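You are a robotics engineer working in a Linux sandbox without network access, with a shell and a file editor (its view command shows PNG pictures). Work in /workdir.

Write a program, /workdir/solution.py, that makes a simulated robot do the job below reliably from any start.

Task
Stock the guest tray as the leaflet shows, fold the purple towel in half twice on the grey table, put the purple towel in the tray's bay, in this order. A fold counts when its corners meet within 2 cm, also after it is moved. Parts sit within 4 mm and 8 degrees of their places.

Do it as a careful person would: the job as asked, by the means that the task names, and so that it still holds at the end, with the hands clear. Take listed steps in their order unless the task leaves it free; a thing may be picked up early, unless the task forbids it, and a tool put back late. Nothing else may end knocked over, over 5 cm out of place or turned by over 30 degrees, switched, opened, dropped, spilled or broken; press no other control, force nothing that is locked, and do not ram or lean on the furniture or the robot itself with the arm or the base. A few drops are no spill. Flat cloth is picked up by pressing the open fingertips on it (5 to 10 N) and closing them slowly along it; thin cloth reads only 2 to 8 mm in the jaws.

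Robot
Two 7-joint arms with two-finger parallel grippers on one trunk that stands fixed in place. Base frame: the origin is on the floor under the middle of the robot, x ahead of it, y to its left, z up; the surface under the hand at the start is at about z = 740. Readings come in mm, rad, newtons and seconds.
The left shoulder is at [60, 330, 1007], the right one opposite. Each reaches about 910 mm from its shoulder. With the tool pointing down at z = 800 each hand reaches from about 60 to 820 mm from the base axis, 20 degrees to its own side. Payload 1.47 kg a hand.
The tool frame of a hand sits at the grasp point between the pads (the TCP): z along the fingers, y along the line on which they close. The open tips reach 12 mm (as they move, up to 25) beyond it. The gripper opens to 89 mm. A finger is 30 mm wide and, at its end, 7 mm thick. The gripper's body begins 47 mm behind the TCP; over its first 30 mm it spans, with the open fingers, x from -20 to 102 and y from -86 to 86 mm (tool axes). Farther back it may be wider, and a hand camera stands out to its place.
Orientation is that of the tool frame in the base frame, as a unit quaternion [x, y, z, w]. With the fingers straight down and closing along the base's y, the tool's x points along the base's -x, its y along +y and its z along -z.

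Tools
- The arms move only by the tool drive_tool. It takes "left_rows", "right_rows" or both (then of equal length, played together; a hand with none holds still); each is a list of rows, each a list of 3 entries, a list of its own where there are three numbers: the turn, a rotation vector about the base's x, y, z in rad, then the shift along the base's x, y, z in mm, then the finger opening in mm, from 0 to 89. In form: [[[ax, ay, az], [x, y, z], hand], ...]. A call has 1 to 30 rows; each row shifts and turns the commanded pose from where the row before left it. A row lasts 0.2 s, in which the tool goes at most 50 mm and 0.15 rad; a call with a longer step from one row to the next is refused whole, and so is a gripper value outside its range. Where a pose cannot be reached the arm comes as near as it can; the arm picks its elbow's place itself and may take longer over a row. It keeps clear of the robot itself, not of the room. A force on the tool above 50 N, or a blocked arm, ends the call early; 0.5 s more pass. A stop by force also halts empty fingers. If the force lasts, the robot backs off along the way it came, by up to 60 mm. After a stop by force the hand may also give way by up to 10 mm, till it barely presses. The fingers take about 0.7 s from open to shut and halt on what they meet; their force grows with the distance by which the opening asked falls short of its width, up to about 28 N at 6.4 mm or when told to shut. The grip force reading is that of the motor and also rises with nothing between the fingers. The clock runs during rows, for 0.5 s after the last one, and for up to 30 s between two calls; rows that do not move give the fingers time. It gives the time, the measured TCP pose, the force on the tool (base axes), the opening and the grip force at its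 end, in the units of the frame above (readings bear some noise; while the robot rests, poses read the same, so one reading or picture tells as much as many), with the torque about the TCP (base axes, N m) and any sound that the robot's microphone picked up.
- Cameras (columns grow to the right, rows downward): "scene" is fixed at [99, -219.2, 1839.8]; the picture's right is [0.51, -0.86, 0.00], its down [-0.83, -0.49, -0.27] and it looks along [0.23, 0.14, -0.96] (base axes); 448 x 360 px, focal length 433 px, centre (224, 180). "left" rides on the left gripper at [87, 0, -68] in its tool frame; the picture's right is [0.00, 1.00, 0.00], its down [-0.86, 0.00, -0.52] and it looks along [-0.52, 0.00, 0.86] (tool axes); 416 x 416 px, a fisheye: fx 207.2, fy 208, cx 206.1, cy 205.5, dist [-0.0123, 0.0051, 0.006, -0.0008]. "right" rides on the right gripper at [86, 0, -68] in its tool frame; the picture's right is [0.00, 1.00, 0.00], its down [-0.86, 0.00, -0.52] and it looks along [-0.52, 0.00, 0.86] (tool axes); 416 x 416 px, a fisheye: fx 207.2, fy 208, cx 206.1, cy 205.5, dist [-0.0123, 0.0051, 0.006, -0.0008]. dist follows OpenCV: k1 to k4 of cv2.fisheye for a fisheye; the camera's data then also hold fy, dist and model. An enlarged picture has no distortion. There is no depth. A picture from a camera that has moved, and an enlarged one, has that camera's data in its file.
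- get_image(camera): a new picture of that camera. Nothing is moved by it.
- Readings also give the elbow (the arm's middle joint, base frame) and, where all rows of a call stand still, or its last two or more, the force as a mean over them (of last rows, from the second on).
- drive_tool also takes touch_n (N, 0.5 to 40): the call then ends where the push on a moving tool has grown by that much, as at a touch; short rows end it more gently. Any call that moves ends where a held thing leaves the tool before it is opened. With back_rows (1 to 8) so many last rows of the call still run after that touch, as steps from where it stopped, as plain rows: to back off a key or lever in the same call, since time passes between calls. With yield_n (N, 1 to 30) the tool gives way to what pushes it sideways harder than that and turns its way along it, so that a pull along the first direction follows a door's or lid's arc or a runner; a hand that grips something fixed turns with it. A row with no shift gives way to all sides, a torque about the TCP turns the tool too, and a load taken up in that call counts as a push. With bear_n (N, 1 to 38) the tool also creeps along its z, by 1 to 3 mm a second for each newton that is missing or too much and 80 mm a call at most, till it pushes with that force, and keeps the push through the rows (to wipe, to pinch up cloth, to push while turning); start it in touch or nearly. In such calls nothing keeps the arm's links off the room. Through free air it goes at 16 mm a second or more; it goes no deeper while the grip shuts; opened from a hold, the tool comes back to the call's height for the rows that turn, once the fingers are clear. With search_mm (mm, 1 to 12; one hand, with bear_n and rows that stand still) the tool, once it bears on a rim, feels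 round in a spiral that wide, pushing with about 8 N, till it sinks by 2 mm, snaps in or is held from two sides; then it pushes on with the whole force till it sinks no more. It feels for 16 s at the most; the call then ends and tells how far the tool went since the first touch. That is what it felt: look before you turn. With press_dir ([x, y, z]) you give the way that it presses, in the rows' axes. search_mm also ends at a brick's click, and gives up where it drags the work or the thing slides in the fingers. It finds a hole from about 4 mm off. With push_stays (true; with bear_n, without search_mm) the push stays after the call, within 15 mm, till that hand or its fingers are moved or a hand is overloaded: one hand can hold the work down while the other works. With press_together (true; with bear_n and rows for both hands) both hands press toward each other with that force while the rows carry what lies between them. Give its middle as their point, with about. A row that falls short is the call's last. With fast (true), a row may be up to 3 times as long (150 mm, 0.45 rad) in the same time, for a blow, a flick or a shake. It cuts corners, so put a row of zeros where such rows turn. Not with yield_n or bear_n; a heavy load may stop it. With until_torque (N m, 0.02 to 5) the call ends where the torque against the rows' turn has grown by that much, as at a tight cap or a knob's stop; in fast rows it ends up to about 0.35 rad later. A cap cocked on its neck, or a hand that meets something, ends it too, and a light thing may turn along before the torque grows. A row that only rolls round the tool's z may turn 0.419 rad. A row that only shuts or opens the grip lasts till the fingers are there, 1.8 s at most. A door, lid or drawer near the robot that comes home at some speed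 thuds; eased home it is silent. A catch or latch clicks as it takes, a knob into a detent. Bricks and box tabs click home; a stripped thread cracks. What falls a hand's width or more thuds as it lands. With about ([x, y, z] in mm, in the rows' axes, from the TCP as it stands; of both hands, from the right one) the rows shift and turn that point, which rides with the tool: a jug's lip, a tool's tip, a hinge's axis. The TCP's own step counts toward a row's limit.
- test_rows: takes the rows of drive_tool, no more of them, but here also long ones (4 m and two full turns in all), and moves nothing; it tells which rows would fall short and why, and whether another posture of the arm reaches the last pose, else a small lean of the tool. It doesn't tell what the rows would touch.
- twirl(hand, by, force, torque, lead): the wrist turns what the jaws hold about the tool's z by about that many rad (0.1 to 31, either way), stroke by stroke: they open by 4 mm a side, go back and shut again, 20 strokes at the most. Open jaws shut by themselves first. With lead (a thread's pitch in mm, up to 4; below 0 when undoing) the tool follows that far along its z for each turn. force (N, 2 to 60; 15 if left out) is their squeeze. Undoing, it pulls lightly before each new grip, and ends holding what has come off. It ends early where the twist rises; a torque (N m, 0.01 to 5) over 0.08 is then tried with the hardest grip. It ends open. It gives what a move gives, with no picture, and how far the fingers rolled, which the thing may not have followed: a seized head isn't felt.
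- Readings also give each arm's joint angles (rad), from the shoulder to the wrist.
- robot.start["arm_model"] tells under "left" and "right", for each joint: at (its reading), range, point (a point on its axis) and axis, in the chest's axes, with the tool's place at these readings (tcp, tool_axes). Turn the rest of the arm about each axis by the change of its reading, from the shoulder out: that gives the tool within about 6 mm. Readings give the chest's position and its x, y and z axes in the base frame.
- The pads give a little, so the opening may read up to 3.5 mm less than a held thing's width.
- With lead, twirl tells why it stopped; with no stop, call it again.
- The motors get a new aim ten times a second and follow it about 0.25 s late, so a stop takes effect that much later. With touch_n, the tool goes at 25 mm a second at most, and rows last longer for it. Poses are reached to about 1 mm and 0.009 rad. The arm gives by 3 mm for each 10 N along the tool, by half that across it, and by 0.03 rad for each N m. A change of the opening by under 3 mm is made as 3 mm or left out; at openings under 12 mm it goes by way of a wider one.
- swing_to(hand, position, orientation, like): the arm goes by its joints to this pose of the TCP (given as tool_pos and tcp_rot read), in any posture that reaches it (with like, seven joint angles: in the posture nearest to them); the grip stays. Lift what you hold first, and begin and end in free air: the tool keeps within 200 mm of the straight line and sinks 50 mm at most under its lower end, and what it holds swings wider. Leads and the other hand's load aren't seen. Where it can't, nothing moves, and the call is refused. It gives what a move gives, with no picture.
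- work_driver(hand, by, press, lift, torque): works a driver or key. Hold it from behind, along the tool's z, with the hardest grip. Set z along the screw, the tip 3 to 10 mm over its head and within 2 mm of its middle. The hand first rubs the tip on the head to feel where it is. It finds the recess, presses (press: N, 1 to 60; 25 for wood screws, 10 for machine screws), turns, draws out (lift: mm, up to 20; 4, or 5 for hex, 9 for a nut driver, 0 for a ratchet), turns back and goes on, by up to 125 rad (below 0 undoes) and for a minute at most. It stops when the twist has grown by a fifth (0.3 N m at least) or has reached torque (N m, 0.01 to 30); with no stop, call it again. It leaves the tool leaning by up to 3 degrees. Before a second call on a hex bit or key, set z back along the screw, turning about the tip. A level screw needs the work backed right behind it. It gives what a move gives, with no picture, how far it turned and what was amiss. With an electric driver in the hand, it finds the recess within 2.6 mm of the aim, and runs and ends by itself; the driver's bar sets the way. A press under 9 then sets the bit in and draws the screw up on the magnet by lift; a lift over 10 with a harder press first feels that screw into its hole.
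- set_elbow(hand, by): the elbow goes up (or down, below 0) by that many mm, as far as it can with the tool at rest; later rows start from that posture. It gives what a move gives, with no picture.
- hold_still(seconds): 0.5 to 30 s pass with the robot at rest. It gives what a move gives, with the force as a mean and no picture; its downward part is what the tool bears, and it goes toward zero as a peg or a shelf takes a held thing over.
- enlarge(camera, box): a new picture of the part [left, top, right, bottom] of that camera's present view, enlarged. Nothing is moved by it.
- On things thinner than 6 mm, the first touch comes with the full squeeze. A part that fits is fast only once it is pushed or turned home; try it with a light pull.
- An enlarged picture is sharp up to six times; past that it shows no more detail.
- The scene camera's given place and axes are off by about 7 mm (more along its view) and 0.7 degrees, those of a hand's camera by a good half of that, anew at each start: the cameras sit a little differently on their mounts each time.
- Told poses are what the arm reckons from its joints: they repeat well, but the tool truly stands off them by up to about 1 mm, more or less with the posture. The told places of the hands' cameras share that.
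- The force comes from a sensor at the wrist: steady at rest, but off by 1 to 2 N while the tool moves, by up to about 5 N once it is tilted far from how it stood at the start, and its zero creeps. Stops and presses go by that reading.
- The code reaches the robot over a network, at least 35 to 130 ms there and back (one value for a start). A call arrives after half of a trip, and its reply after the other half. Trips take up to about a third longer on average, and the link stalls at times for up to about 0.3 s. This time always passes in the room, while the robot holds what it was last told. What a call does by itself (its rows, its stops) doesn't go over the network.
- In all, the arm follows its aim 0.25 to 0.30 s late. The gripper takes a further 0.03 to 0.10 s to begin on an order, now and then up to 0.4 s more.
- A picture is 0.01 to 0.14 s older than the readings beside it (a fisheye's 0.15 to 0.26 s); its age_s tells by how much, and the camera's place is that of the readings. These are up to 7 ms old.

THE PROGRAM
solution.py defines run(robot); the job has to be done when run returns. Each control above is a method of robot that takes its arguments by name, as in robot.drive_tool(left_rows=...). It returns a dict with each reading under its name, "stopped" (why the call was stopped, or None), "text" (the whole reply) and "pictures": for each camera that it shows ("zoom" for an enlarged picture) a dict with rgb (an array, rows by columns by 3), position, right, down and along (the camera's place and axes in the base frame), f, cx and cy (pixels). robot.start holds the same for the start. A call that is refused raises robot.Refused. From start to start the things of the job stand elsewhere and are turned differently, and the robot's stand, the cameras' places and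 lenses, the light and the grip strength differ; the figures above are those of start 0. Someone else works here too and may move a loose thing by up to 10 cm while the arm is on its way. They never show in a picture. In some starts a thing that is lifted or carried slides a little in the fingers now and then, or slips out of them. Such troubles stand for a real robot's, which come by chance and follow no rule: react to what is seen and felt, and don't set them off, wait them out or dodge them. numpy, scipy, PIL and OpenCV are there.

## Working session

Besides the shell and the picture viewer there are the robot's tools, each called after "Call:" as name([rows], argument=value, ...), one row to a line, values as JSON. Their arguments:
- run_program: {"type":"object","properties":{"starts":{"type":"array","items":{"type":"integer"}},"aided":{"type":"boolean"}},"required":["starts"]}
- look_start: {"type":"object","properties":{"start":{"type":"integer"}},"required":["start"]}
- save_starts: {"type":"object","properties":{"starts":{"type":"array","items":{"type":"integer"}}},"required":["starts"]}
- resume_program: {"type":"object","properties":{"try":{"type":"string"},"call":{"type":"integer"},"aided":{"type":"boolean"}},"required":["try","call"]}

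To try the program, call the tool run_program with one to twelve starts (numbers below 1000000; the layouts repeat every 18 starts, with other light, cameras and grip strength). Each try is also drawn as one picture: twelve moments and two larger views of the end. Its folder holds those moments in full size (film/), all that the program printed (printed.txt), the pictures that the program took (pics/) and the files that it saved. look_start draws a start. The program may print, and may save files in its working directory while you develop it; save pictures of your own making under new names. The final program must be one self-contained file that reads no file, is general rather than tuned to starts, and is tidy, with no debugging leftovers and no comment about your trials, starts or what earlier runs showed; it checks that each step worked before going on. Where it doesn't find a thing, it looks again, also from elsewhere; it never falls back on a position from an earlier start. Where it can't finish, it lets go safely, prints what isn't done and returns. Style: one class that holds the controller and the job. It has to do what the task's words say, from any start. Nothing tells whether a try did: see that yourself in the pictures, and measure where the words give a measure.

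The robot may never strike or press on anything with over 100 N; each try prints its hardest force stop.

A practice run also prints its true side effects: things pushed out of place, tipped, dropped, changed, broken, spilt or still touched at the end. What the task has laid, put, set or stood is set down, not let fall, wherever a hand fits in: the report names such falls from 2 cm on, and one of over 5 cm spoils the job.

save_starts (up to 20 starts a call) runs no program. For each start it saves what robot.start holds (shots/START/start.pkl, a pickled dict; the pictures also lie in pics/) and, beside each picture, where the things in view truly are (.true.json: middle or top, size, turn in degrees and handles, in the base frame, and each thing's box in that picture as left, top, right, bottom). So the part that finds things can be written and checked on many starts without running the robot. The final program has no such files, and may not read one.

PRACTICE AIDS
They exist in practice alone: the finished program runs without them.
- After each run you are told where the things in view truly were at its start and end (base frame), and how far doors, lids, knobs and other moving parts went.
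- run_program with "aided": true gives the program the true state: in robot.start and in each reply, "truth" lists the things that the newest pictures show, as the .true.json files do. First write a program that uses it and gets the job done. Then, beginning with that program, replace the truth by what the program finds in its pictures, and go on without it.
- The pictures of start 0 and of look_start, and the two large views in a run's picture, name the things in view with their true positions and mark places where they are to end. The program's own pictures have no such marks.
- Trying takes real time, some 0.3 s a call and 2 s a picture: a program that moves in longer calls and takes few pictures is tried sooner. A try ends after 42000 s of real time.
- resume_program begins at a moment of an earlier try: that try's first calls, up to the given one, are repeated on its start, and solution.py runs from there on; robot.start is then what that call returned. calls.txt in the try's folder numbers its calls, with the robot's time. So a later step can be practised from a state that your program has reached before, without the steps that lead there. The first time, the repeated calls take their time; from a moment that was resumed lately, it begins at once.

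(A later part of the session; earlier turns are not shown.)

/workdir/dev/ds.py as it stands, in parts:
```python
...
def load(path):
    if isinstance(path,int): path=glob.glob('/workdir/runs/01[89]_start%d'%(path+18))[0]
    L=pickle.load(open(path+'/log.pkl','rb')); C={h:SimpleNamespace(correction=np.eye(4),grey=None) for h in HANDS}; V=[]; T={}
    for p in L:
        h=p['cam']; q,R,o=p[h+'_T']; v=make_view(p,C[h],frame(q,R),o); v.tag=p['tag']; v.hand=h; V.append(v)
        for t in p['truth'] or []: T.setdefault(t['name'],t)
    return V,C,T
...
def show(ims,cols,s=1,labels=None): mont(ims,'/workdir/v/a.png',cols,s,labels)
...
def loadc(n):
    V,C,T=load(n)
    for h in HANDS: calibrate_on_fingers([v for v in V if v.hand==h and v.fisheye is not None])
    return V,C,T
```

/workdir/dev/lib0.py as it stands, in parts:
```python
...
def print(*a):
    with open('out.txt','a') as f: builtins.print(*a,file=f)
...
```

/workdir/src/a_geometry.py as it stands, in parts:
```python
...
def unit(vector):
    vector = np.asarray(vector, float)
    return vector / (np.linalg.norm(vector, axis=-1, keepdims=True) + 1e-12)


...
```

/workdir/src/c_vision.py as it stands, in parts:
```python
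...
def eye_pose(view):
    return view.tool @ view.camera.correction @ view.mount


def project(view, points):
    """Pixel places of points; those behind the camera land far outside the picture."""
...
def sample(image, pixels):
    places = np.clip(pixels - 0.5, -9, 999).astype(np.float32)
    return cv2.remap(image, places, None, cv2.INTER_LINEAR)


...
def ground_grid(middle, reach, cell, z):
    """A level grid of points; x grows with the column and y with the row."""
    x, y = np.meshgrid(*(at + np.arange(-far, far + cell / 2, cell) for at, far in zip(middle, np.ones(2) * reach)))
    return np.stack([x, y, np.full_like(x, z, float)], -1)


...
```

```bash
cd /workdir; cat dev/lib0.py; echo ------; cat dev/cl.py; echo -----; cat dev/e11.py; ls dev runs
```

```text
import numpy as np, pickle, time
from scipy.spatial.transform import Rotation as Rot
from PIL import Image
R0=np.diag([-1.,1,-1])
def down(yaw,pitch=0,roll=0):
    return Rot.from_euler('z',yaw).as_matrix()@R0@Rot.from_euler('y',pitch).as_matrix()@Rot.from_euler('x',roll).as_matrix()
class B:
    def __init__(s,robot):
        s.r=robot; s.st=dict(robot.start); s.op={h:min(89,s.st[h+'_gripper_width']+0.2) for h in('left','right')}; s.n=0; s.log=[]
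    def up(s,r):
        s.st.update(r)
        if r.get('stopped'): print('STOP',r['stopped'])
        return r
    def pos(s,h): return np.array(s.st[h+'_tool_pos'],float)
    def rot(s,h): return Rot.from_quat(s.st[h+'_tcp_rot']).as_matrix()
    def rows(s,h,way,n=None,v=45,w=0.14):
        p,R=s.pos(h),s.rot(h); out=[]
        for k,(q,Q,o) in enumerate(way):
            q=p if q is None else np.array(q,float); Q=R if Q is None else Q
            if o is not None: s.op[h]=o
            rv=Rot.from_matrix(Q@R.T).as_rotvec()
            m=n[k] if n else max(1,int(np.ceil(max(np.linalg.norm(q-p)/v,np.linalg.norm(rv)/w))))
            out+=[[list(rv/m),list((q-p)/m),float(s.op[h])]]*m; p,R=q,Q
        return out
    def play(s,rows,**k):
        n=len(next(iter(rows.values())))
        for i in range(0,n,30):
            r=s.up(s.r.drive_tool(**{h+'_rows':v[i:i+30] for h,v in rows.items()},**k))
            if r['stopped']: break
        return r
    def go(s,h,p=None,R=None,o=None,v=45,**k): return s.play({h:s.rows(h,[(p,R,o)],v=v)},**k)
    def both(s,ways,v=45,**k):
        n=None
        for h,w in ways.items():
            p,R=s.pos(h),s.rot(h); m=[]
            for q,Q,o in w:
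                q=p if q is None else np.array(q,float); Q=R if Q is None else Q
                m.append(max(1,int(np.ceil(max(np.linalg.norm(q-p)/v,np.linalg.norm(Rot.from_matrix(Q@R.T).as_rotvec())/0.14))))); p,R=q,Q
            n=m if n is None else list(np.maximum(n,m))
        return s.play({h:s.rows(h,w,n=[int(x) for x in n]) for h,w in ways.items()},**k)
    def pic(s,c,box=None,tag=''):
        r=s.r.get_image(camera=c) if box is None else s.r.enlarge(camera=c,box=[int(b) for b in box])
        p=dict(next(iter(r['pictures'].values())))
        p['truth']=r.get('truth'); p['cam']=c; p['tag']=tag
        for h in('left','right'): p[h+'_T']=(s.pos(h),s.rot(h),s.st[h+'_gripper_width'])
        s.log.append(p); Image.fromarray(p['rgb']).save(f'p{s.n:02d}_{tag}.png'); s.n+=1
        pickle.dump(s.log,open('log.pkl','wb')); return p
    def px(s,h,X):
        c=np.array([87,0,-68.]); al=np.array([-0.5185,0,0.8551]); ri=np.array([0,1.,0]); dn=np.cross(al,ri)
        d=(np.atleast_2d(X)-s.pos(h))@s.rot(h)-c; x,y,z=d@ri,d@dn,d@al
        r=np.hypot(x,y)+1e-9; t=np.arctan2(r,z); return np.c_[206+207*t*x/r,205.5+208*t*y/r]
    def zoom(s,h,X,rad,tag=''):
        X=np.array(X,float); u=s.px(h,[X+[a*rad,b*rad,0] for a,b in((1,0),(-1,0),(0,1),(0,-1))])
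        lo,hi=u.min(0),u.max(0); c=(lo+hi)/2; e=(hi-lo).max()/2
        return s.pic(h,np.clip([c[0]-e,c[1]-e,c[0]+e,c[1]+e],0,416),tag)
    def truth(s,name,p=None):
        T=(p or s.st)['truth']; T=T['things'] if isinstance(T,dict) else T
        return next((t for t in T if t['name']==name),None)
    def say(s,h,t=''): print(t,h,s.st['clock'],s.pos(h),'F',s.st[h+'_ft_force'],'w',s.st[h+'_gripper_width'],s.st[h+'_grip_force'])
def tip(o): return float(np.interp(o,[0,15,28,44,56,70,89],[24.6,25.2,25.1,23.7,22,18.8,12.5]))
def corners(b):
    r=b.r.get_image(camera='scene'); t=b.truth('purple towel',r)
    print('towel',None if t is None else (np.array(t['own_corners']).astype(int).tolist(),t['top_z'],t['lies_open']))
    return None if t is None else np.array(t['own_corners'])
def pinch(b,hs,o,force=7,n=12):
    b.play({h:[[[0,0,0],[0,0,-2],o]]*12 for h in hs},touch_n=2) if len(hs)==1 else None
    rows=[[[0,0,0],[0,0,0],o]]*5+[[[0,0,0],[0,0,0],float(x)] for x in np.linspace(o,0,n+1)[1:]]+[[[0,0,0],[0,0,0],0]]*3
    r=b.play({h:rows for h in hs},bear_n=force)
    for h in hs: b.op[h]=0; b.say(h,'pinched')
import builtins
def print(*a):
    with open('out.txt','a') as f: builtins.print(*a,file=f)
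np.set_printoptions(precision=0,suppress=True)
------
Z=np.array([0,0,1.])
def unit(v): v=np.array(v,float); return v/np.linalg.norm(v)
def flat(v): return unit([v[0],v[1],0])
def facing(d,yaw0):
    a=np.arctan2(d[1],d[0])-np.pi/2
    return a+np.pi*np.round((yaw0-a)/np.pi)
def look(b):
    for c in ('scene','right','left'):
        t=b.truth('purple towel',b.r.get_image(camera=c))
        if t: return np.array(t['own_corners']),t
def stack(b,tag):
    c,t=look(b); m=np.array(t['centre']); g=m-c.mean(0)
    an=np.arctan2(g[1],g[0])+np.arctan2(61,86); a=np.array([np.cos(an),np.sin(an),0]); l=np.cross(Z,a); D=c[:,None]-c[None]
    print('%-7s'%tag,' '.join('%3d,%3d,%2d'%((x-c[0])@a,(x-c[0])@l,x[2]-740) for x in c[[0,3,2,1]]),'top %d'%(t['top_z']-740),'SPREAD %.0f'%np.linalg.norm(D[...,:2],axis=2).max(),'at',c[0][:2],'%.0f deg'%np.degrees(an))
    return c,a,l,m
def leaned(d,lam,yaw0):
    return Rot.from_rotvec(np.cross(d,Z)*lam).as_matrix()@down(facing(d,yaw0))
def tcp(inner,d,lam,o):
    z=d*np.sin(lam)-Z*np.cos(lam); y=d*np.cos(lam)+Z*np.sin(lam)
    return inner-y*o/2-z*tip(o)
def innertip(b,h,d):
    R=b.rot(h); y=R[:,1]*np.sign(R[:,1]@d); o=b.st[h+'_gripper_width']
    return b.pos(h)+R[:,2]*tip(o)+y*o/2
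def tips(b,h): return b.pos(h)+b.rot(h)[:,2]*25
def sweep(d,lam,os,z=None):
    P=[tcp(Z*(0 if z is None else z(o)),d,lam,o) for o in os]
    return [[[0,0,0],list(q-p),float(o)] for p,q,o in zip(P,P[1:],os[1:])]
def pinch(b,E,d,Y,dist,lam,top,shut,F=7):
    o=min(89,(dist+10)/np.cos(lam)); z=max(top+3,746+o*np.sin(lam))
    P={h:np.r_[(E[h]+d*dist)[:2],z] for h in E}
    b.both({h:[(tcp(P[h]+Z*60,d,lam,o),leaned(d,lam,Y[h]),o)] for h in E})
    b.both({h:[(tcp(P[h],d,lam,o),None,o)] for h in E},v=25)
    b.play({h:[[[0,0,0],[0,0,0],o]]*7+sweep(d,lam,np.linspace(o,shut,9))+[[[0,0,0],[0,0,0],0]]*2 for h in E},bear_n=F)
    for h in E: b.op[h]=0; print('  pinch w',b.st[h+'_gripper_width'],b.st[h+'_grip_force'],innertip(b,h,d)-P[h]*[1,1,0])
def release(b,hs,d,lam,o,floor):
    rows={}
    for h in hs:
        zi=innertip(b,h,d)[2]; w=b.st[h+'_gripper_width']
        rows[h]=sweep(d,lam,np.linspace(w,o,7),lambda x:max(0,floor+(x+7)*np.sin(lam)-zi) if x>w else 0); b.op[h]=o
    b.play(rows); b.both({h:[(b.pos(h)+Z*25,None,None),(b.pos(h)+Z*90,None,None)] for h in hs},v=25)
def arc(b,ends,d,Y,l0,l1,height,t0=0,t1=1,n=10,S=None):
    ways={}; S=S or {h:tips(b,h) for h in ends}
    for h,e in ends.items():
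        s=S[h]; w=[]
        for t in np.linspace(0,1,n+1)[1:]:
            if not t0+1e-6<t<=t1+1e-6: continue
            Q=leaned(d,l0+(-l1-l0)*t,Y[h])
            p=s+(e-s)*(1-np.cos(np.pi*t))/2+[0,0,height*np.sin(np.pi*t)]
            w.append((p-Q[:,2]*25,Q,None))
        ways[h]=w
    b.both(ways,v=30)
    if t1==1: print('  tip err',[tips(b,h)-ends[h] for h in ends])
    return S
def home(b,h,p,yaw,q7):
    b.up(b.r.swing_to(hand=h,position=list(map(float,p)),orientation=list(Rot.from_matrix(down(yaw)).as_quat()),like=[0.5,-0.2,-0.2,2.1,0,1.2,q7]))
KEYS=[97.2, -17.2, 237.0, 71.3, 112.6, 23.9, 118.0, 49.9, 170.1, 5.2, 111.5]
def folds(b,lean1=0.1,H1=95,g1=35,s2=75,g2=48,lean2=0.4,H2=70,over=8,sh=8,ax=0):
    Y={'left':1.5*np.pi,'right':-1.5*np.pi}
    home(b,'left',[430,195,1000],Y['left'],1.9); home(b,'right',[430,-195,1000],Y['right'],1.9)
    c,_=look(b); a=flat(c[2]+c[3]-c[0]-c[1]); l=np.cross(Z,a)
    P={'left':c[0]+a*70-l*40,'right':c[1]+a*70+l*40}
    b.both({h:[(np.r_[P[h][:2],860],None,20),(np.r_[P[h][:2],747+25],None,None)] for h in P})
    b.play({h:[[[0,0,0],[0,0,0],20]]*4+[[[0,0,0],[-8,-8,0],20]]*3 for h in P},bear_n=4)
    b.both({h:[(b.pos(h)+[0,0,80],None,None)] for h in P})
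    c,_=look(b); a=flat(c[2]+c[3]-c[0]-c[1]); l=np.cross(Z,a)
    pinch(b,{'left':c[3]-l*25,'right':c[2]+l*25},-a,Y,g1,0,746,7)
    c,_=look(b); z=757
    E=lambda c:{'left':np.r_[(c[0]-l*(25-sh)+a*(g1+8))[:2],z],'right':np.r_[(c[1]+l*(25+sh)+a*(g1+8))[:2],z]}
    S=arc(b,E(c),-a,Y,0,lean1,H1,0,0.7); c,_=look(b); arc(b,E(c),-a,Y,0,lean1,H1,0.7,1,S=S)
    release(b,Y,a,lean1,g1+12,747)
    print('  q',np.array([b.st[h+'_joint angles'] for h in Y]).round(1).tolist())
    b.both({h:[(b.pos(h)+[80,0,40],down(Y[h]),None)] for h in Y})
    b.both({'left':[([450,380,1000],down(Y['left']),None)],'right':[([380,-200,900],down(-np.pi),50)]})
    c,t=look(b); print('FOLD1',np.array([(c[3]-c[0])@a,(c[3]-c[0])@l,c[3][2]-740]),np.array([(c[2]-c[1])@a,(c[2]-c[1])@l,c[2][2]-740]),'top',t['top_z']-740,c[0]); b.pic('right',[56,80,356,380],'fold1')
    h='right'; Y={h:-np.pi}; l=flat(c[0]-c[1]); a=np.cross(l,Z)
    pinch(b,{h:c[1]+a*s2},l,Y,g2,0.1,754,9)
    c,_=look(b)
    E=lambda c:{h:np.r_[(c[0]+a*(s2+ax)-l*(g2-over))[:2],770]}
    S=arc(b,E(c),l,Y,0.1,lean2,H2,0,0.7); c,_=look(b); arc(b,E(c),l,Y,0.1,lean2,H2,0.7,1,S=S)
    release(b,Y,-l,lean2,g2+20,754)
    b.go(h,np.r_[(c[0]+a*60-l*60)[:2],880],down(-np.pi)); b.pic(h,[56,80,356,380],'fold2')
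    return stack(b,'FOLD2')
def carry(b,S,s,dist,lam,lam2,drag,tag,dx=0):
    c,a,l,m=S; h='right'; d=l; e=m+a*(s-86)-l*59; Y={h:-np.pi}; L=122-dist; Lb=L+22
    pinch(b,{h:e},d,Y,dist,lam,769,18); p=tips(b,h)
    def W(u,z,ln):
        R=leaned(d,ln,Y[h]); return (p+d*u+Z*z-R[:,2]*25,R,None)
    b.both({h:[W(L*0.2,L*0.6,lam),W(L*0.7,Lb+5,(lam+lam2)/2),W(L*0.9,Lb+35,lam2)]},v=20); print('  w',b.st[h+'_gripper_width']); b.pic(h,[56,80,356,380],tag+'lift')
    p=p+a*dx
    b.both({h:[W(L+drag+10,Lb+30,lam2),W(L+drag+5,Lb+12,lam2),W(0.55*L+drag*0.6,0.72*Lb,lam2),W(0.2*L+drag*0.3,0.35*Lb,(lam+lam2)/2),W(0,3,lam)]},v=20)
    release(b,Y,d,lam,min(89,(dist+14)/np.cos(lam)),742)
    b.go(h,np.r_[m[:2],880],down(-np.pi)); b.pic(h,[56,80,356,380],tag+'end')
    return stack(b,tag)
-----
def run(robot):
    b=B(robot); t0=time.time(); D=np.radians
    for h in ('left','right'): print(h,b.pos(h),np.array(b.st[h+'_joint angles']).round(2).tolist())
    pickle.dump({k:v for k,v in robot.start.items() if k!='pictures'},open('start.pkl','wb'))
    def to(ways):
        W={}
        for h,(p,y1) in ways.items():
            y0=Y[h]; n=max(1,int(abs(y1-y0)/1.5)+1); p0=b.pos(h); W[h]=[(p0+(np.array(p)-p0)*k/4,down(y0+(y1-y0)*k/4),89) for k in range(1,5)]; Y[h]=y1
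        b.both(W)
        for h in ways: print(h,b.st['clock'],b.pos(h),'%.0f'%np.degrees(Y[h]),np.array(b.st[h+'_joint angles']).round(2).tolist(),b.st[h+'_elbow'])
    Y={}
    for h,s,p,y,q7 in (('right',-1,[400,-380,1000],D(180),0),('left',1,[400,330,1000],D(90),-1.57)):
        b.up(b.r.swing_to(hand=h,position=list(map(float,p)),orientation=list(Rot.from_matrix(down(y)).as_quat()),like=[0.5,-0.2,-0.2,2.1,0,1.2,q7])); Y[h]=y
        print(h,b.st['clock'],b.pos(h),np.array(b.st[h+'_joint angles']).round(2).tolist())
    p=b.pic('right',None,'over'); t=b.truth('bamboo guest tray',p); a=D(t['yaw']); c=np.array(t['centre'])+Rot.from_euler('z',a).apply([87,5,0]); c[2]=765
    az=np.arctan2(c[1]+330,c[0]-60)
    LV=[([400,330,930],90),([363,400,930],180),([363,230,930],180),([363,60,930],180),([400,140,930],270),([400,350,930],270)]
    for k,(lp,ly) in enumerate(LV):
        w={'left':(lp,D(ly))}
        if k<3:
            y=az+D((75,180,285)[k]); w['right']=(np.r_[c[:2]-down(y)[:2,0]*30,(900,940,900)[k]],y)
        if k==3: w['right']=([400,-380,1000],D(180))
        to(w); b.pic('left',None,'L')
        if k<3:
            b.pic('right',None,'R'); b.zoom('right',c+Rot.from_euler('z',a).apply([0,42,0]),80,'rings'); b.zoom('right',c+Rot.from_euler('z',a).apply([0,-93,0]),60,'recess')
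    to({'right':([420,-60,1000],D(180))}); b.pic('right',None,'towel')
    print('t',time.time()-t0)
dev:
cal0.npy
calR.pkl
cl.py
ds.py
e1.py
e10.py
e11.py
e2.py
e3.py
e4.py
e5.py
e6.py
e7.py
e8.py
e9.py
lay.py
lib0.py
m2.py
m3.py
m4.py
m5.py
m6.py
meas.py
o1.txt
o2.txt
t1.py
t2.py
tray0.pkl
world0.pkl
world1.pkl
world10.pkl
world11.pkl
world12.pkl
world13.pkl
world14.pkl
world15.pkl
world16.pkl
world2.pkl
world3.pkl
world4.pkl
world5.pkl
world6.pkl
world7.pkl
world8.pkl
world9.pkl

runs:
002_start0
003_start0
004_start2
005_start17
007_start17
007_start35
007_start71
007_start89
008_start107
008_start125
008_start17
008_start35
008_start71
008_start89
010_start107
010_start125
010_start143
010_start161
010_start17
010_start179
010_start197
010_start35
010_start53
010_start71
010_start89
011_start2
012_start17
013_start17
014_start17
015_start35
016_start107
016_start125
016_start143
016_start161
016_start17
016_start179
016_start197
016_start35
016_start53
016_start71
016_start89
017_start107
017_start125
017_start143
017_start161
017_start17
017_start179
017_start197
017_start35
017_start53
017_start71
017_start89
018_start18
018_start19
018_start20
018_start21
018_start22
018_start23
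018_start24
018_start25
018_start26
019_start27
019_start28
019_start29
019_start30
019_start31
019_start32
019_start33
019_start34
019_start35
```

View /workdir/start0/pics/000_scene.png

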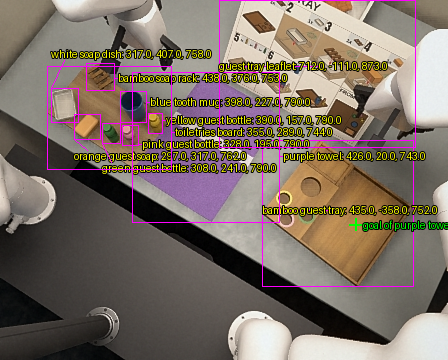

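```bash
cd /workdir; cat dev/lay.py; python3 dev/lay.py; ls v; cat mont.py; ls runs/018_start18; cat runs/018_start18/out.txt
```

```text
import json,numpy as np,cv2,sys
sys.path.insert(0,'..')
from mont import mont
def things(n):
    T={}
    for c in ('scene','left','right'):
        for t in json.load(open(f'../shots/{n}/pics/000_{c}.true.json'))['things']: T.setdefault(t['name'],t)
    return T
COL={'dish':(255,255,255),'rack':(30,90,160),'guest soap':(0,150,255),'mug':(255,100,0),'green':(0,200,0),'pink':(200,150,255),'yellow':(0,255,255),'guest tray':(40,110,170),'board':(90,130,160),'bay':(20,60,100)}
if __name__=='__main__':
    ims=[]
    for n in range(18):
        im=np.full((260,520,3),70,'u1'); P=lambda p:np.int32(np.c_[(620-p[:,1])*0.4,(780-p[:,0])*0.4])
        T=things(n)
        def box(t,c,fill=True):
            a=np.radians(t['yaw']); s=t['size']; Q=np.array([[np.cos(a),np.sin(a)],[-np.sin(a),np.cos(a)]])
            p=np.array([[1,1],[1,-1],[-1,-1],[-1,1]])*np.array(s[:2])/2@Q+np.array(t.get('centre',t.get('top')))[:2]
            cv2.fillPoly(im,[P(p)],c)
        for k,c in (('grey table',(130,130,130)),('guest tray leaflet',(220,220,220)),('toiletries board',COL['board']),('bamboo guest tray',COL['guest tray']),("tray's bay",COL['bay'])):
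            if k in T: box(T[k],c)
        cv2.fillPoly(im,[P(np.array(T['purple towel']['corners']))],(200,100,160))
        s=''
        for k in ('dish','rack','guest soap','mug','green','pink','yellow'):
            t=next((t for m,t in T.items() if k in m),None)
            if t is None: s+=' no-'+k; continue
            box(t,COL[k]); 
            if t['tilt']>3: s+=' %s:%d'%(k[-5:],t['tilt'])
        cv2.putText(im,s,(30,250),0,0.45,(255,255,255)); ims.append(im)
    mont(ims,'../v/a.png',3,1,list(range(18)))
a.png
b.png
import sys,cv2,numpy as np
def mont(files,out,cols,scale=1.0,labels=None):
    ims=[cv2.imread(f) if isinstance(f,str) else f for f in files]
    ims=[cv2.resize(i,None,fx=scale,fy=scale,interpolation=cv2.INTER_CUBIC if scale>1 else cv2.INTER_AREA) for i in ims]
    h=max(i.shape[0] for i in ims);w=max(i.shape[1] for i in ims)
    rows=(len(ims)+cols-1)//cols
    M=np.zeros((rows*h,cols*w,3),np.uint8)
    for k,i in enumerate(ims):
        r,c=divmod(k,cols);M[r*h:r*h+i.shape[0],c*w:c*w+i.shape[1]]=i
        if labels: cv2.putText(M,str(labels[k]),(c*w+4,r*h+16),0,0.5,(0,255,255),1)
    cv2.imwrite(out,M)
if __name__=='__main__':
    import os
    mont(sys.argv[4:],sys.argv[1],int(sys.argv[2]),float(sys.argv[3]),[os.path.basename(f)[:-4] for f in sys.argv[4:]])
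calls.txt
film
film.png
log.pkl
out.txt
p00_over.png
p01_L.png
p02_R.png
p03_rings.png
p04_recess.png
p05_L.png
p06_R.png
p07_rings.png
p08_recess.png
p09_L.png
p10_R.png
p11_rings.png
p12_recess.png
p13_L.png
p14_L.png
p15_L.png
p16_towel.png
pics
printed.txt
solution.py
start.pkl
left [ 373.  116. 1074.] [1.06, -0.37, -0.38, 2.07, -0.13, 1.42, -2.42]
right [ 419. -197. 1060.] [1.42, -0.54, -0.82, 2.09, -0.39, 1.45, -2.42]
right 3.6 [ 400. -380. 1000.] [0.26, -0.48, -0.34, 2.38, -0.17, 1.23, 0.01]
left 5.5 [ 400.  331. 1000.] [0.33, -0.48, -0.28, 2.39, -0.14, 1.23, -1.44]
left 8.9 [400. 330. 931.] 90 [0.33, -0.42, -0.3, 2.54, -0.14, 1.01, -1.44] [-5.0, 369.1, 1294.8]
right 8.9 [ 445. -242.  900.] 84 [0.13, -0.16, 0.09, 2.41, 0.02, 0.89, 1.9] [64.9, -324.9, 1305.1]
left 13.7 [363. 400. 931.] 180 [-0.07, -0.52, -0.14, 2.63, -0.08, 1.03, -0.16] [-41.1, 330.1, 1286.9]
right 13.7 [ 413. -276.  941.] 189 [0.3, -0.35, -0.14, 2.47, -0.05, 1.02, 0.04] [12.0, -352.1, 1300.1]
left 18.5 [363. 230. 930.] 180 [0.13, -0.49, 0.18, 2.6, 0.09, 1.02, 0.24] [-31.9, 333.0, 1289.9]
right 18.5 [ 455. -298.  900.] 294 [0.49, -0.17, -0.4, 2.41, -0.09, 0.89, -1.84] [69.0, -347.9, 1303.8]
left 23.3 [363.  60. 931.] 180 [0.25, -0.19, 0.46, 2.34, 0.1, 0.98, 0.64] [45.1, 310.0, 1304.0]
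right 23.3 [ 401. -380. 1000.] 180 [0.13, -0.46, -0.23, 2.38, -0.11, 1.22, -0.04] [-23.1, -353.0, 1291.8]
left 26.6 [400. 140. 930.] 270 [-0.0, -0.25, 0.49, 2.39, 0.15, 0.98, 1.96] [32.1, 305.1, 1302.1]
left 29.0 [399. 350. 930.] 270 [-0.2, -0.41, 0.13, 2.54, 0.06, 1.0, 1.46] [-5.0, 310.0, 1296.9]
right 32.2 [ 420.  -60. 1000.] 180 [0.38, -0.09, 0.26, 2.04, 0.02, 1.19, 0.63] [78.0, -309.1, 1303.1]
t 165.6616222858429Traceback (most recent call last):
  File "/workdir/dev/lay.py", line 14, in <module>
    T=things(n)
  File "/workdir/dev/lay.py", line 7, in things
    for t in json.load(open(f'../shots/{n}/pics/000_{c}.true.json'))['things']: T.setdefault(t['name'],t)
                       ~~~~^^^^^^^^^^^^^^^^^^^^^^^^^^^^^^^^^^^^^^^^
FileNotFoundError: [Errno 2] No such file or directory: '../shots/0/pics/000_scene.true.json'
```

```bash
cd /workdir/dev; python3 lay.py; cd ..; python3 mont.py v/b.png 4 0.9 runs/018_start18/p00* runs/018_start18/p*_L.png runs/018_start18/p*_R.png runs/018_start18/p16* runs/018_start18/p07*; cat shots/0/pics/000_scene.true.json | python3 -c "
import json,sys
for t in json.load(sys.stdin)['things']: print(t)"
```

```text
{'name': 'bamboo guest tray', 'centre': [435.0, -358.0, 752.0], 'size': [290.0, 250.0, 25.0], 'yaw': 82.0, 'tilt': 0, 'foot_top_z': [740.0, 765.0], 'box': [262, 140, 413, 286]}
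{'name': 'white soap dish', 'centre': [317.0, 407.0, 758.0], 'size': [85.0, 56.0, 18.0], 'yaw': -135.0, 'tilt': 0, 'foot_top_z': [749.0, 767.0], 'box': [51, 88, 78, 122]}
{'name': 'bamboo soap rack', 'centre': [438.0, 376.0, 753.0], 'size': [70.0, 44.0, 9.0], 'yaw': -111.0, 'tilt': 0, 'foot_top_z': [749.0, 758.0], 'box': [86, 63, 114, 90]}
{'name': 'orange guest soap', 'centre': [297.0, 317.0, 762.0], 'size': [62.0, 40.0, 26.0], 'yaw': -6.0, 'tilt': 0, 'foot_top_z': [749.0, 775.0], 'box': [74, 114, 100, 139]}
{'name': 'blue tooth mug', 'centre': [398.0, 227.0, 790.0], 'size': [57.0, 56.0, 82.0], 'yaw': -92.0, 'tilt': 0, 'foot_top_z': [749.0, 831.0], 'box': [120, 91, 146, 122]}
{'name': 'green guest bottle', 'centre': [308.0, 241.0, 790.0], 'size': [28.0, 28.0, 82.0], 'yaw': -2.0, 'tilt': 0, 'foot_top_z': [749.0, 831.0], 'box': [102, 123, 120, 143]}
{'name': 'pink guest bottle', 'centre': [328.0, 195.0, 790.0], 'size': [28.0, 28.0, 82.0], 'yaw': 175.0, 'tilt': 0, 'foot_top_z': [749.0, 831.0], 'box': [122, 125, 138, 145]}
{'name': 'yellow guest bottle', 'centre': [390.0, 157.0, 790.0], 'size': [28.0, 28.0, 82.0], 'yaw': -2.0, 'tilt': 0, 'foot_top_z': [749.0, 831.0], 'box': [148, 113, 162, 133]}
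{'name': 'purple towel', 'centre': [426.0, 20.0, 743.0], 'corners': [[592.0, -106.0, 743.0], [603.0, 136.0, 744.0], [256.0, 148.0, 754.0], [248.0, -98.0, 743.0]], 'top_z': 755.0, 'own_corners': [[256.0, 148.0, 754.0], [248.0, -98.0, 743.0], [592.0, -106.0, 743.0], [603.0, 136.0, 744.0]], 'lies_open': 1.0, 'box': [132, 72, 279, 222]}
{'name': 'grey table', 'top': [645.0, -20.0, 740.0], 'size': [1260.0, 830.0], 'yaw': -90.0}
{'name': "tray's bay", 'top': [428.0, -412.0, 747.0], 'size': [168.0, 236.0], 'yaw': 82.0}
{'name': 'guest tray leaflet', 'centre': [712.0, -111.0, 873.0], 'size': [420.0, 193.0, 265.0], 'yaw': -90.0, 'tilt': 0, 'foot_top_z': [740.0, 1005.0], 'box': [219, 0, 415, 147]}
{'name': 'toiletries board', 'centre': [355.0, 289.0, 744.0], 'size': [300.0, 170.0, 9.0], 'yaw': -92.0, 'tilt': 0, 'foot_top_z': [740.0, 749.0], 'box': [47, 66, 171, 169]}
```

View /workdir/v/a.png

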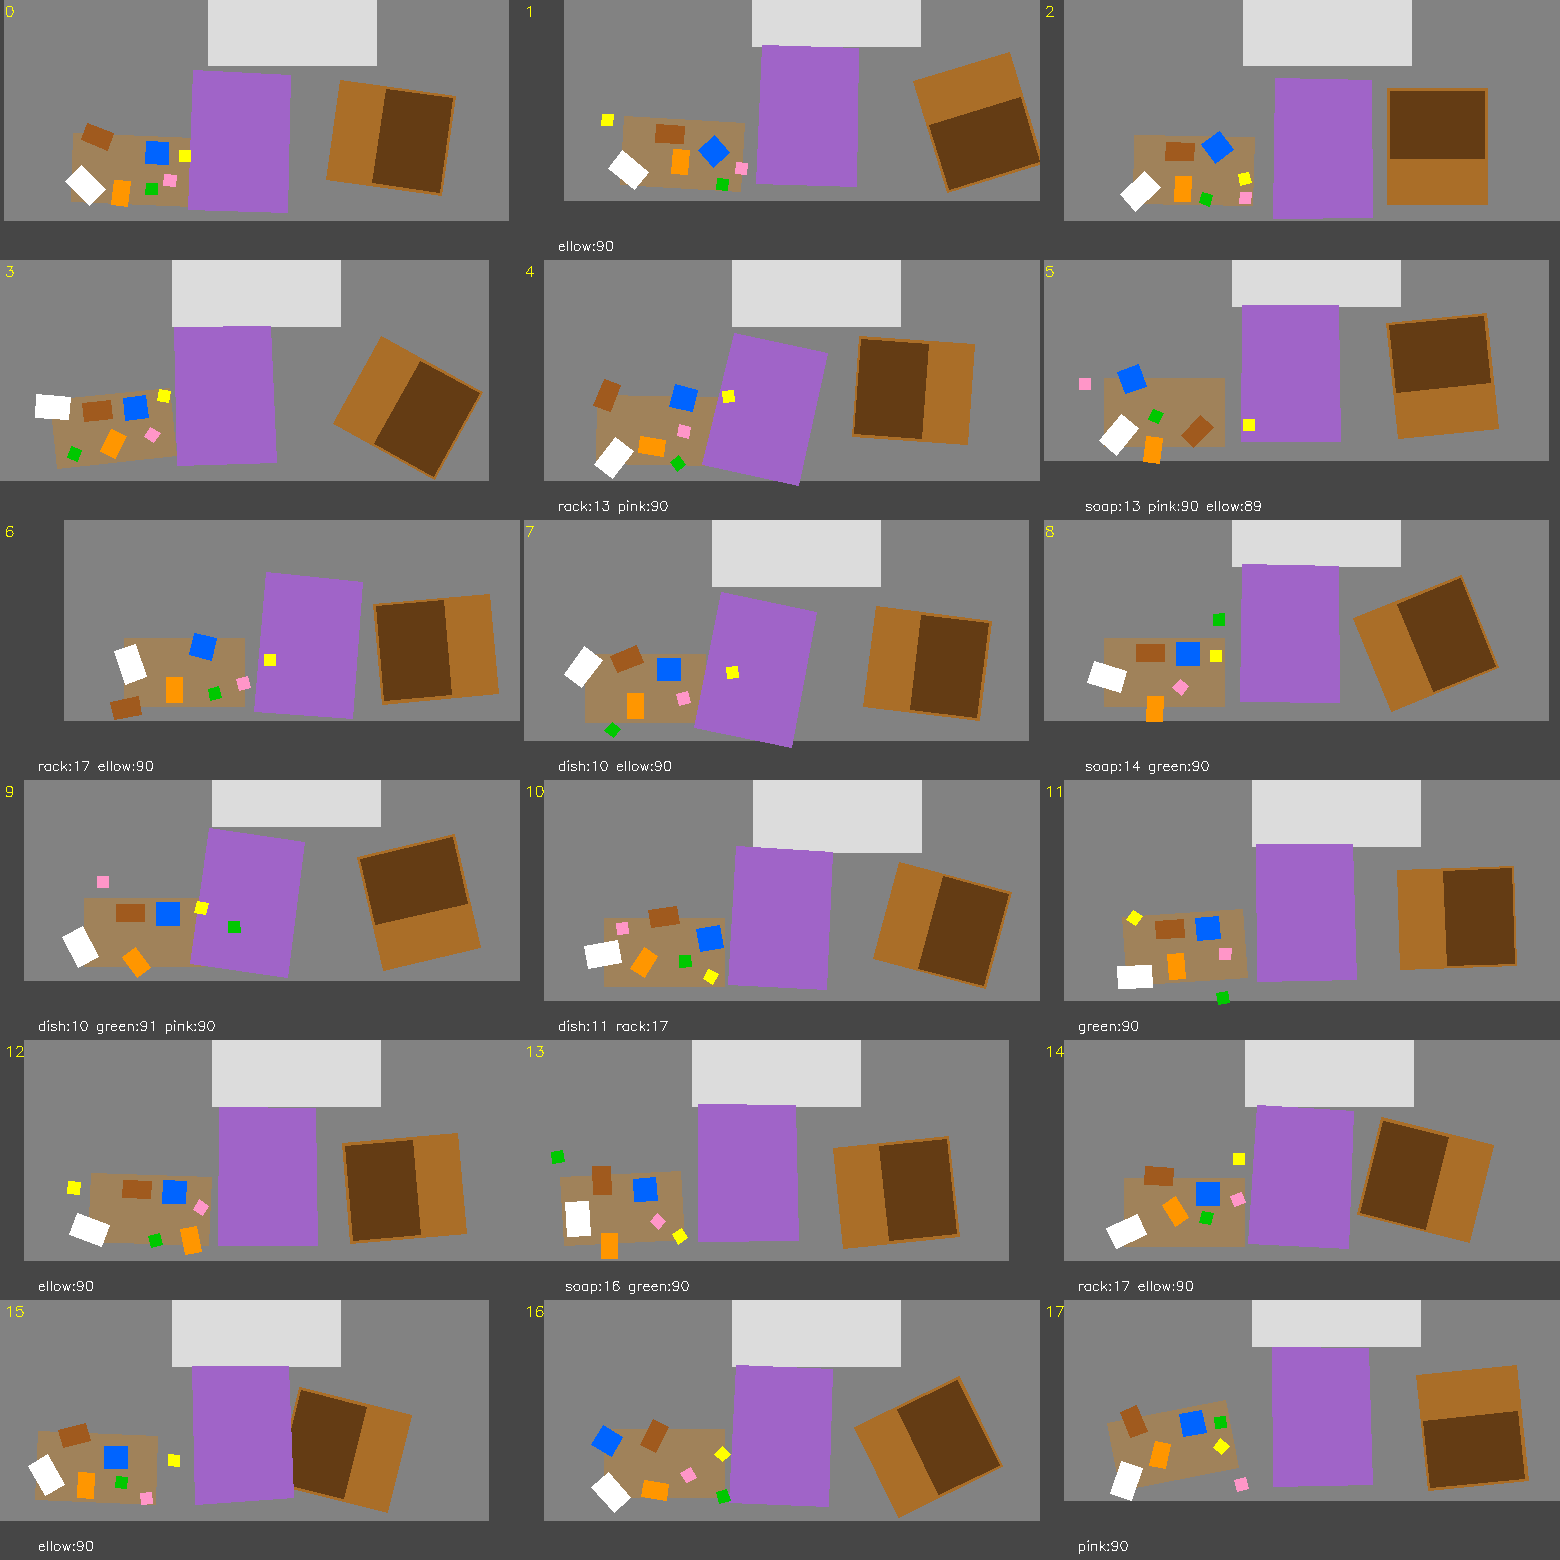

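View /workdir/v/b.png

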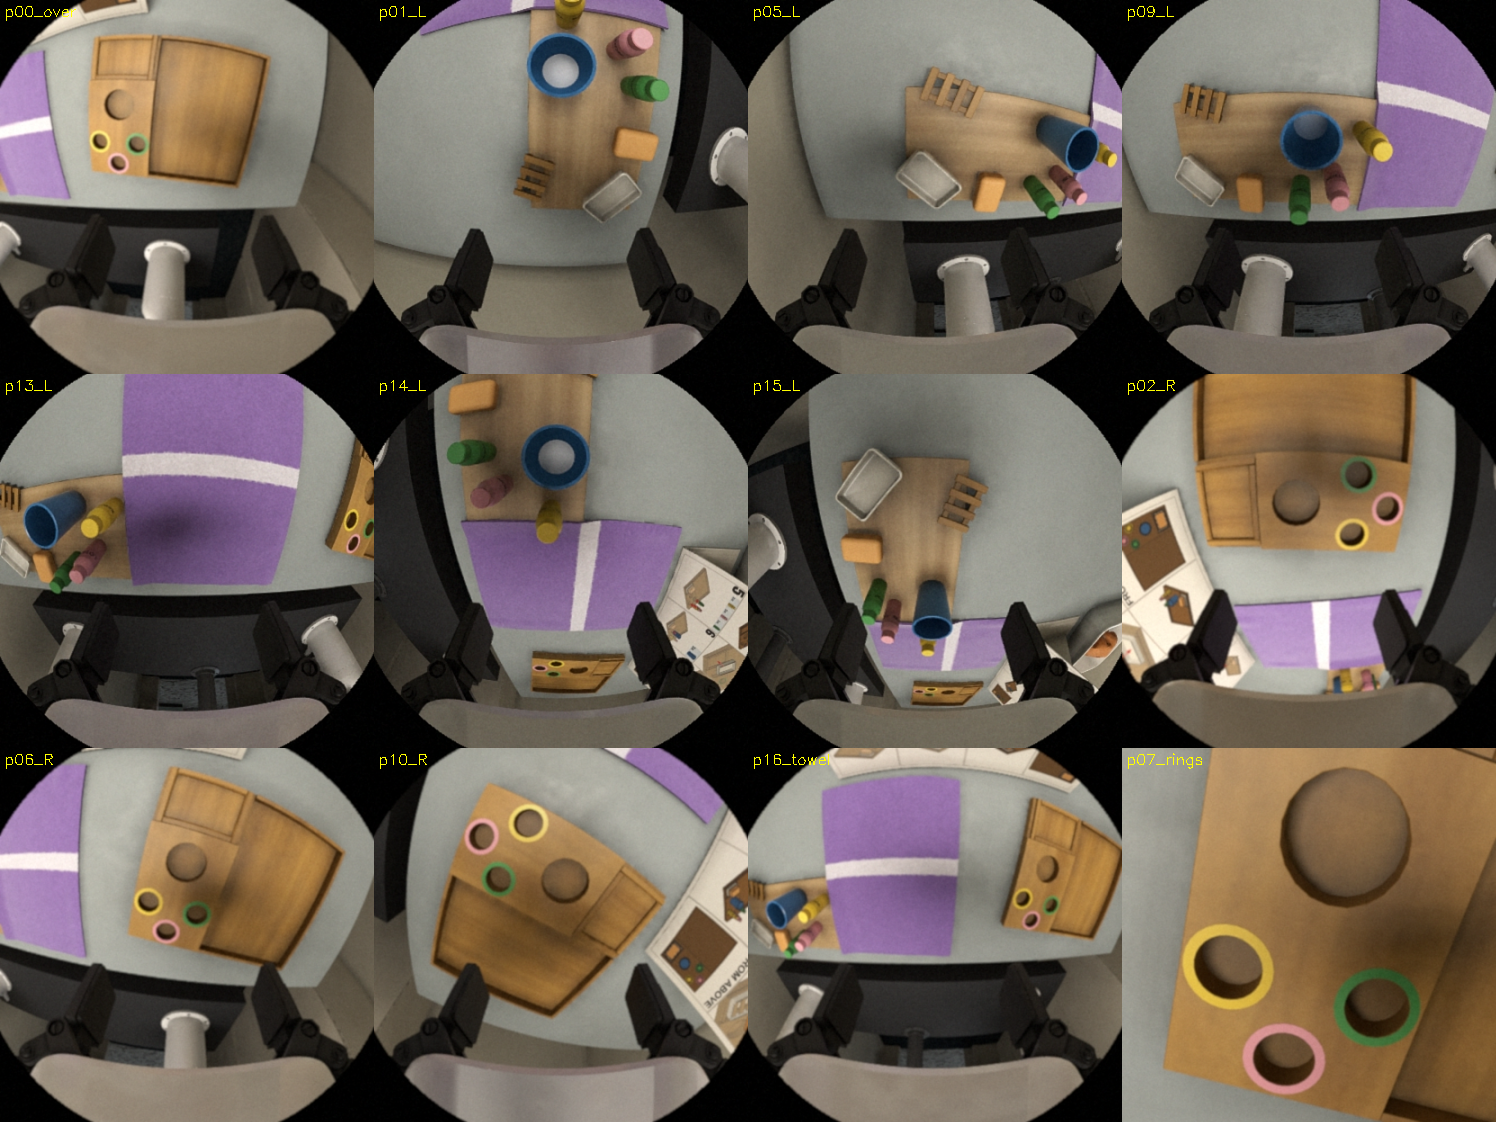

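```bash
cd /workdir; cat > dev/t3.py <<'E'
exec(open('/workdir/dev/ds.py').read())
ims=[]
for n in (0,1,5,9,15,16):
    V,C,T=loadc(n); A=[v for v in V if v.fisheye is not None]
    g=ground_grid((620,-100),(110,420),2,TABLE+2); tot=0;cnt=1e-3; lab=0
    for v in A:
        px=project(v,g); w=sample(v.room,px)*np.clip(2.2*unit(eye_pose(v)[:3,3]-g)[...,2]-0.9,0,1); tot=tot+sample(v.rgb,px)*w[...,None]; lab=lab+sample(v.lab,px)*w[...,None]; cnt=cnt+w
    im=np.clip(tot/cnt[...,None]*255,0,255).astype('u1'); lab/=cnt[...,None]
    c=T['guest tray leaflet']['centre']; col=int((c[0]-96.5-510)/2); row=int((c[1]+520)/2)
    for dy in (-90,0,90): print(n,c,[lab[row+dy-3:row+dy+3,col+k].mean(0).round().tolist() for k in (-8,-3,2,4,7,12)])
    im[row-105:row+105:6,col]=(255,0,0)
    ims.append(im.transpose(1,0,2)[::-1,::-1,::-1].copy())
show(ims,2,1.7)
E
OMP_NUM_THREADS=1 python3 dev/t3.py
```

```text
0 [712.0, -112.0, 873.0] [[39.0, -0.0, -0.0], [38.0, -0.0, -0.0], [43.0, 1.0, 3.0], [47.0, 2.0, 3.0], [50.0, 2.0, 4.0], [46.0, 2.0, 4.0]]
0 [712.0, -112.0, 873.0] [[41.0, 0.0, -1.0], [40.0, 0.0, -0.0], [38.0, 1.0, 2.0], [46.0, 2.0, 3.0], [47.0, 2.0, 3.0], [50.0, 2.0, 3.0]]
0 [712.0, -112.0, 873.0] [[36.0, 16.0, -18.0], [39.0, 1.0, -1.0], [37.0, 1.0, 1.0], [46.0, 2.0, 2.0], [49.0, 3.0, 2.0], [52.0, 3.0, 2.0]]
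1 [760.0, -170.0, 873.0] [[45.0, -0.0, -0.0], [43.0, -0.0, 0.0], [41.0, 0.0, 1.0], [47.0, 1.0, 2.0], [49.0, 2.0, 1.0], [44.0, 2.0, 2.0]]
1 [760.0, -170.0, 873.0] [[38.0, 16.0, -17.0], [37.0, 16.0, -18.0], [37.0, 13.0, -13.0], [40.0, 6.0, -3.0], [49.0, 3.0, -0.0], [51.0, 3.0, -1.0]]
1 [760.0, -170.0, 873.0] [[36.0, 15.0, -17.0], [34.0, 15.0, -17.0], [32.0, 14.0, -15.0], [34.0, 12.0, -11.0], [43.0, 4.0, -0.0], [52.0, 2.0, 2.0]]
5 [760.0, -70.0, 873.0] [[39.0, -0.0, -0.0], [37.0, -0.0, -0.0], [0.0, 0.0, 0.0], [0.0, 0.0, 0.0], [0.0, 0.0, 0.0], [0.0, 0.0, 0.0]]
5 [760.0, -70.0, 873.0] [[32.0, 18.0, -20.0], [32.0, 18.0, -20.0], [33.0, 18.0, -20.0], [33.0, 18.0, -21.0], [32.0, 18.0, -20.0], [32.0, 17.0, -19.0]]
5 [760.0, -70.0, 873.0] [[34.0, 18.0, -20.0], [32.0, 18.0, -20.0], [31.0, 18.0, -20.0], [31.0, 18.0, -20.0], [30.0, 15.0, -17.0], [34.0, 10.0, -9.0]]
9 [760.0, -120.0, 873.0] [[42.0, 0.0, 0.0], [19.0, 0.0, 0.0], [0.0, 0.0, 0.0], [0.0, 0.0, 0.0], [0.0, 0.0, 0.0], [0.0, 0.0, 0.0]]
9 [760.0, -120.0, 873.0] [[42.0, 0.0, -0.0], [41.0, 0.0, -0.0], [40.0, 1.0, 2.0], [41.0, 2.0, 2.0], [40.0, 2.0, 3.0], [19.0, 1.0, 1.0]]
9 [760.0, -120.0, 873.0] [[37.0, 19.0, -20.0], [37.0, 11.0, -12.0], [40.0, 2.0, 1.0], [49.0, 3.0, 2.0], [52.0, 3.0, 2.0], [58.0, 3.0, 3.0]]
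15 [710.0, -20.0, 873.0] [[49.0, 0.0, -0.0], [47.0, 0.0, -1.0], [41.0, 1.0, 2.0], [52.0, 2.0, 4.0], [56.0, 2.0, 4.0], [55.0, 3.0, 5.0]]
15 [710.0, -20.0, 873.0] [[38.0, 20.0, -22.0], [37.0, 20.0, -22.0], [35.0, 20.0, -22.0], [35.0, 19.0, -20.0], [41.0, 9.0, -7.0], [55.0, 4.0, 2.0]]
15 [710.0, -20.0, 873.0] [[44.0, -0.0, -0.0], [41.0, 0.0, -0.0], [43.0, 1.0, 2.0], [50.0, 2.0, 3.0], [53.0, 2.0, 4.0], [55.0, 2.0, 4.0]]
16 [710.0, -120.0, 873.0] [[45.0, -0.0, -0.0], [42.0, -0.0, -0.0], [38.0, 1.0, 2.0], [49.0, 1.0, 4.0], [52.0, 1.0, 4.0], [51.0, 2.0, 4.0]]
16 [710.0, -120.0, 873.0] [[34.0, 18.0, -20.0], [34.0, 19.0, -21.0], [35.0, 12.0, -13.0], [39.0, 3.0, -0.0], [48.0, 2.0, 2.0], [52.0, 2.0, 2.0]]
16 [710.0, -120.0, 873.0] [[36.0, 19.0, -20.0], [34.0, 19.0, -21.0], [33.0, 19.0, -21.0], [33.0, 17.0, -19.0], [41.0, 9.0, -8.0], [51.0, 4.0, 0.0]]
```

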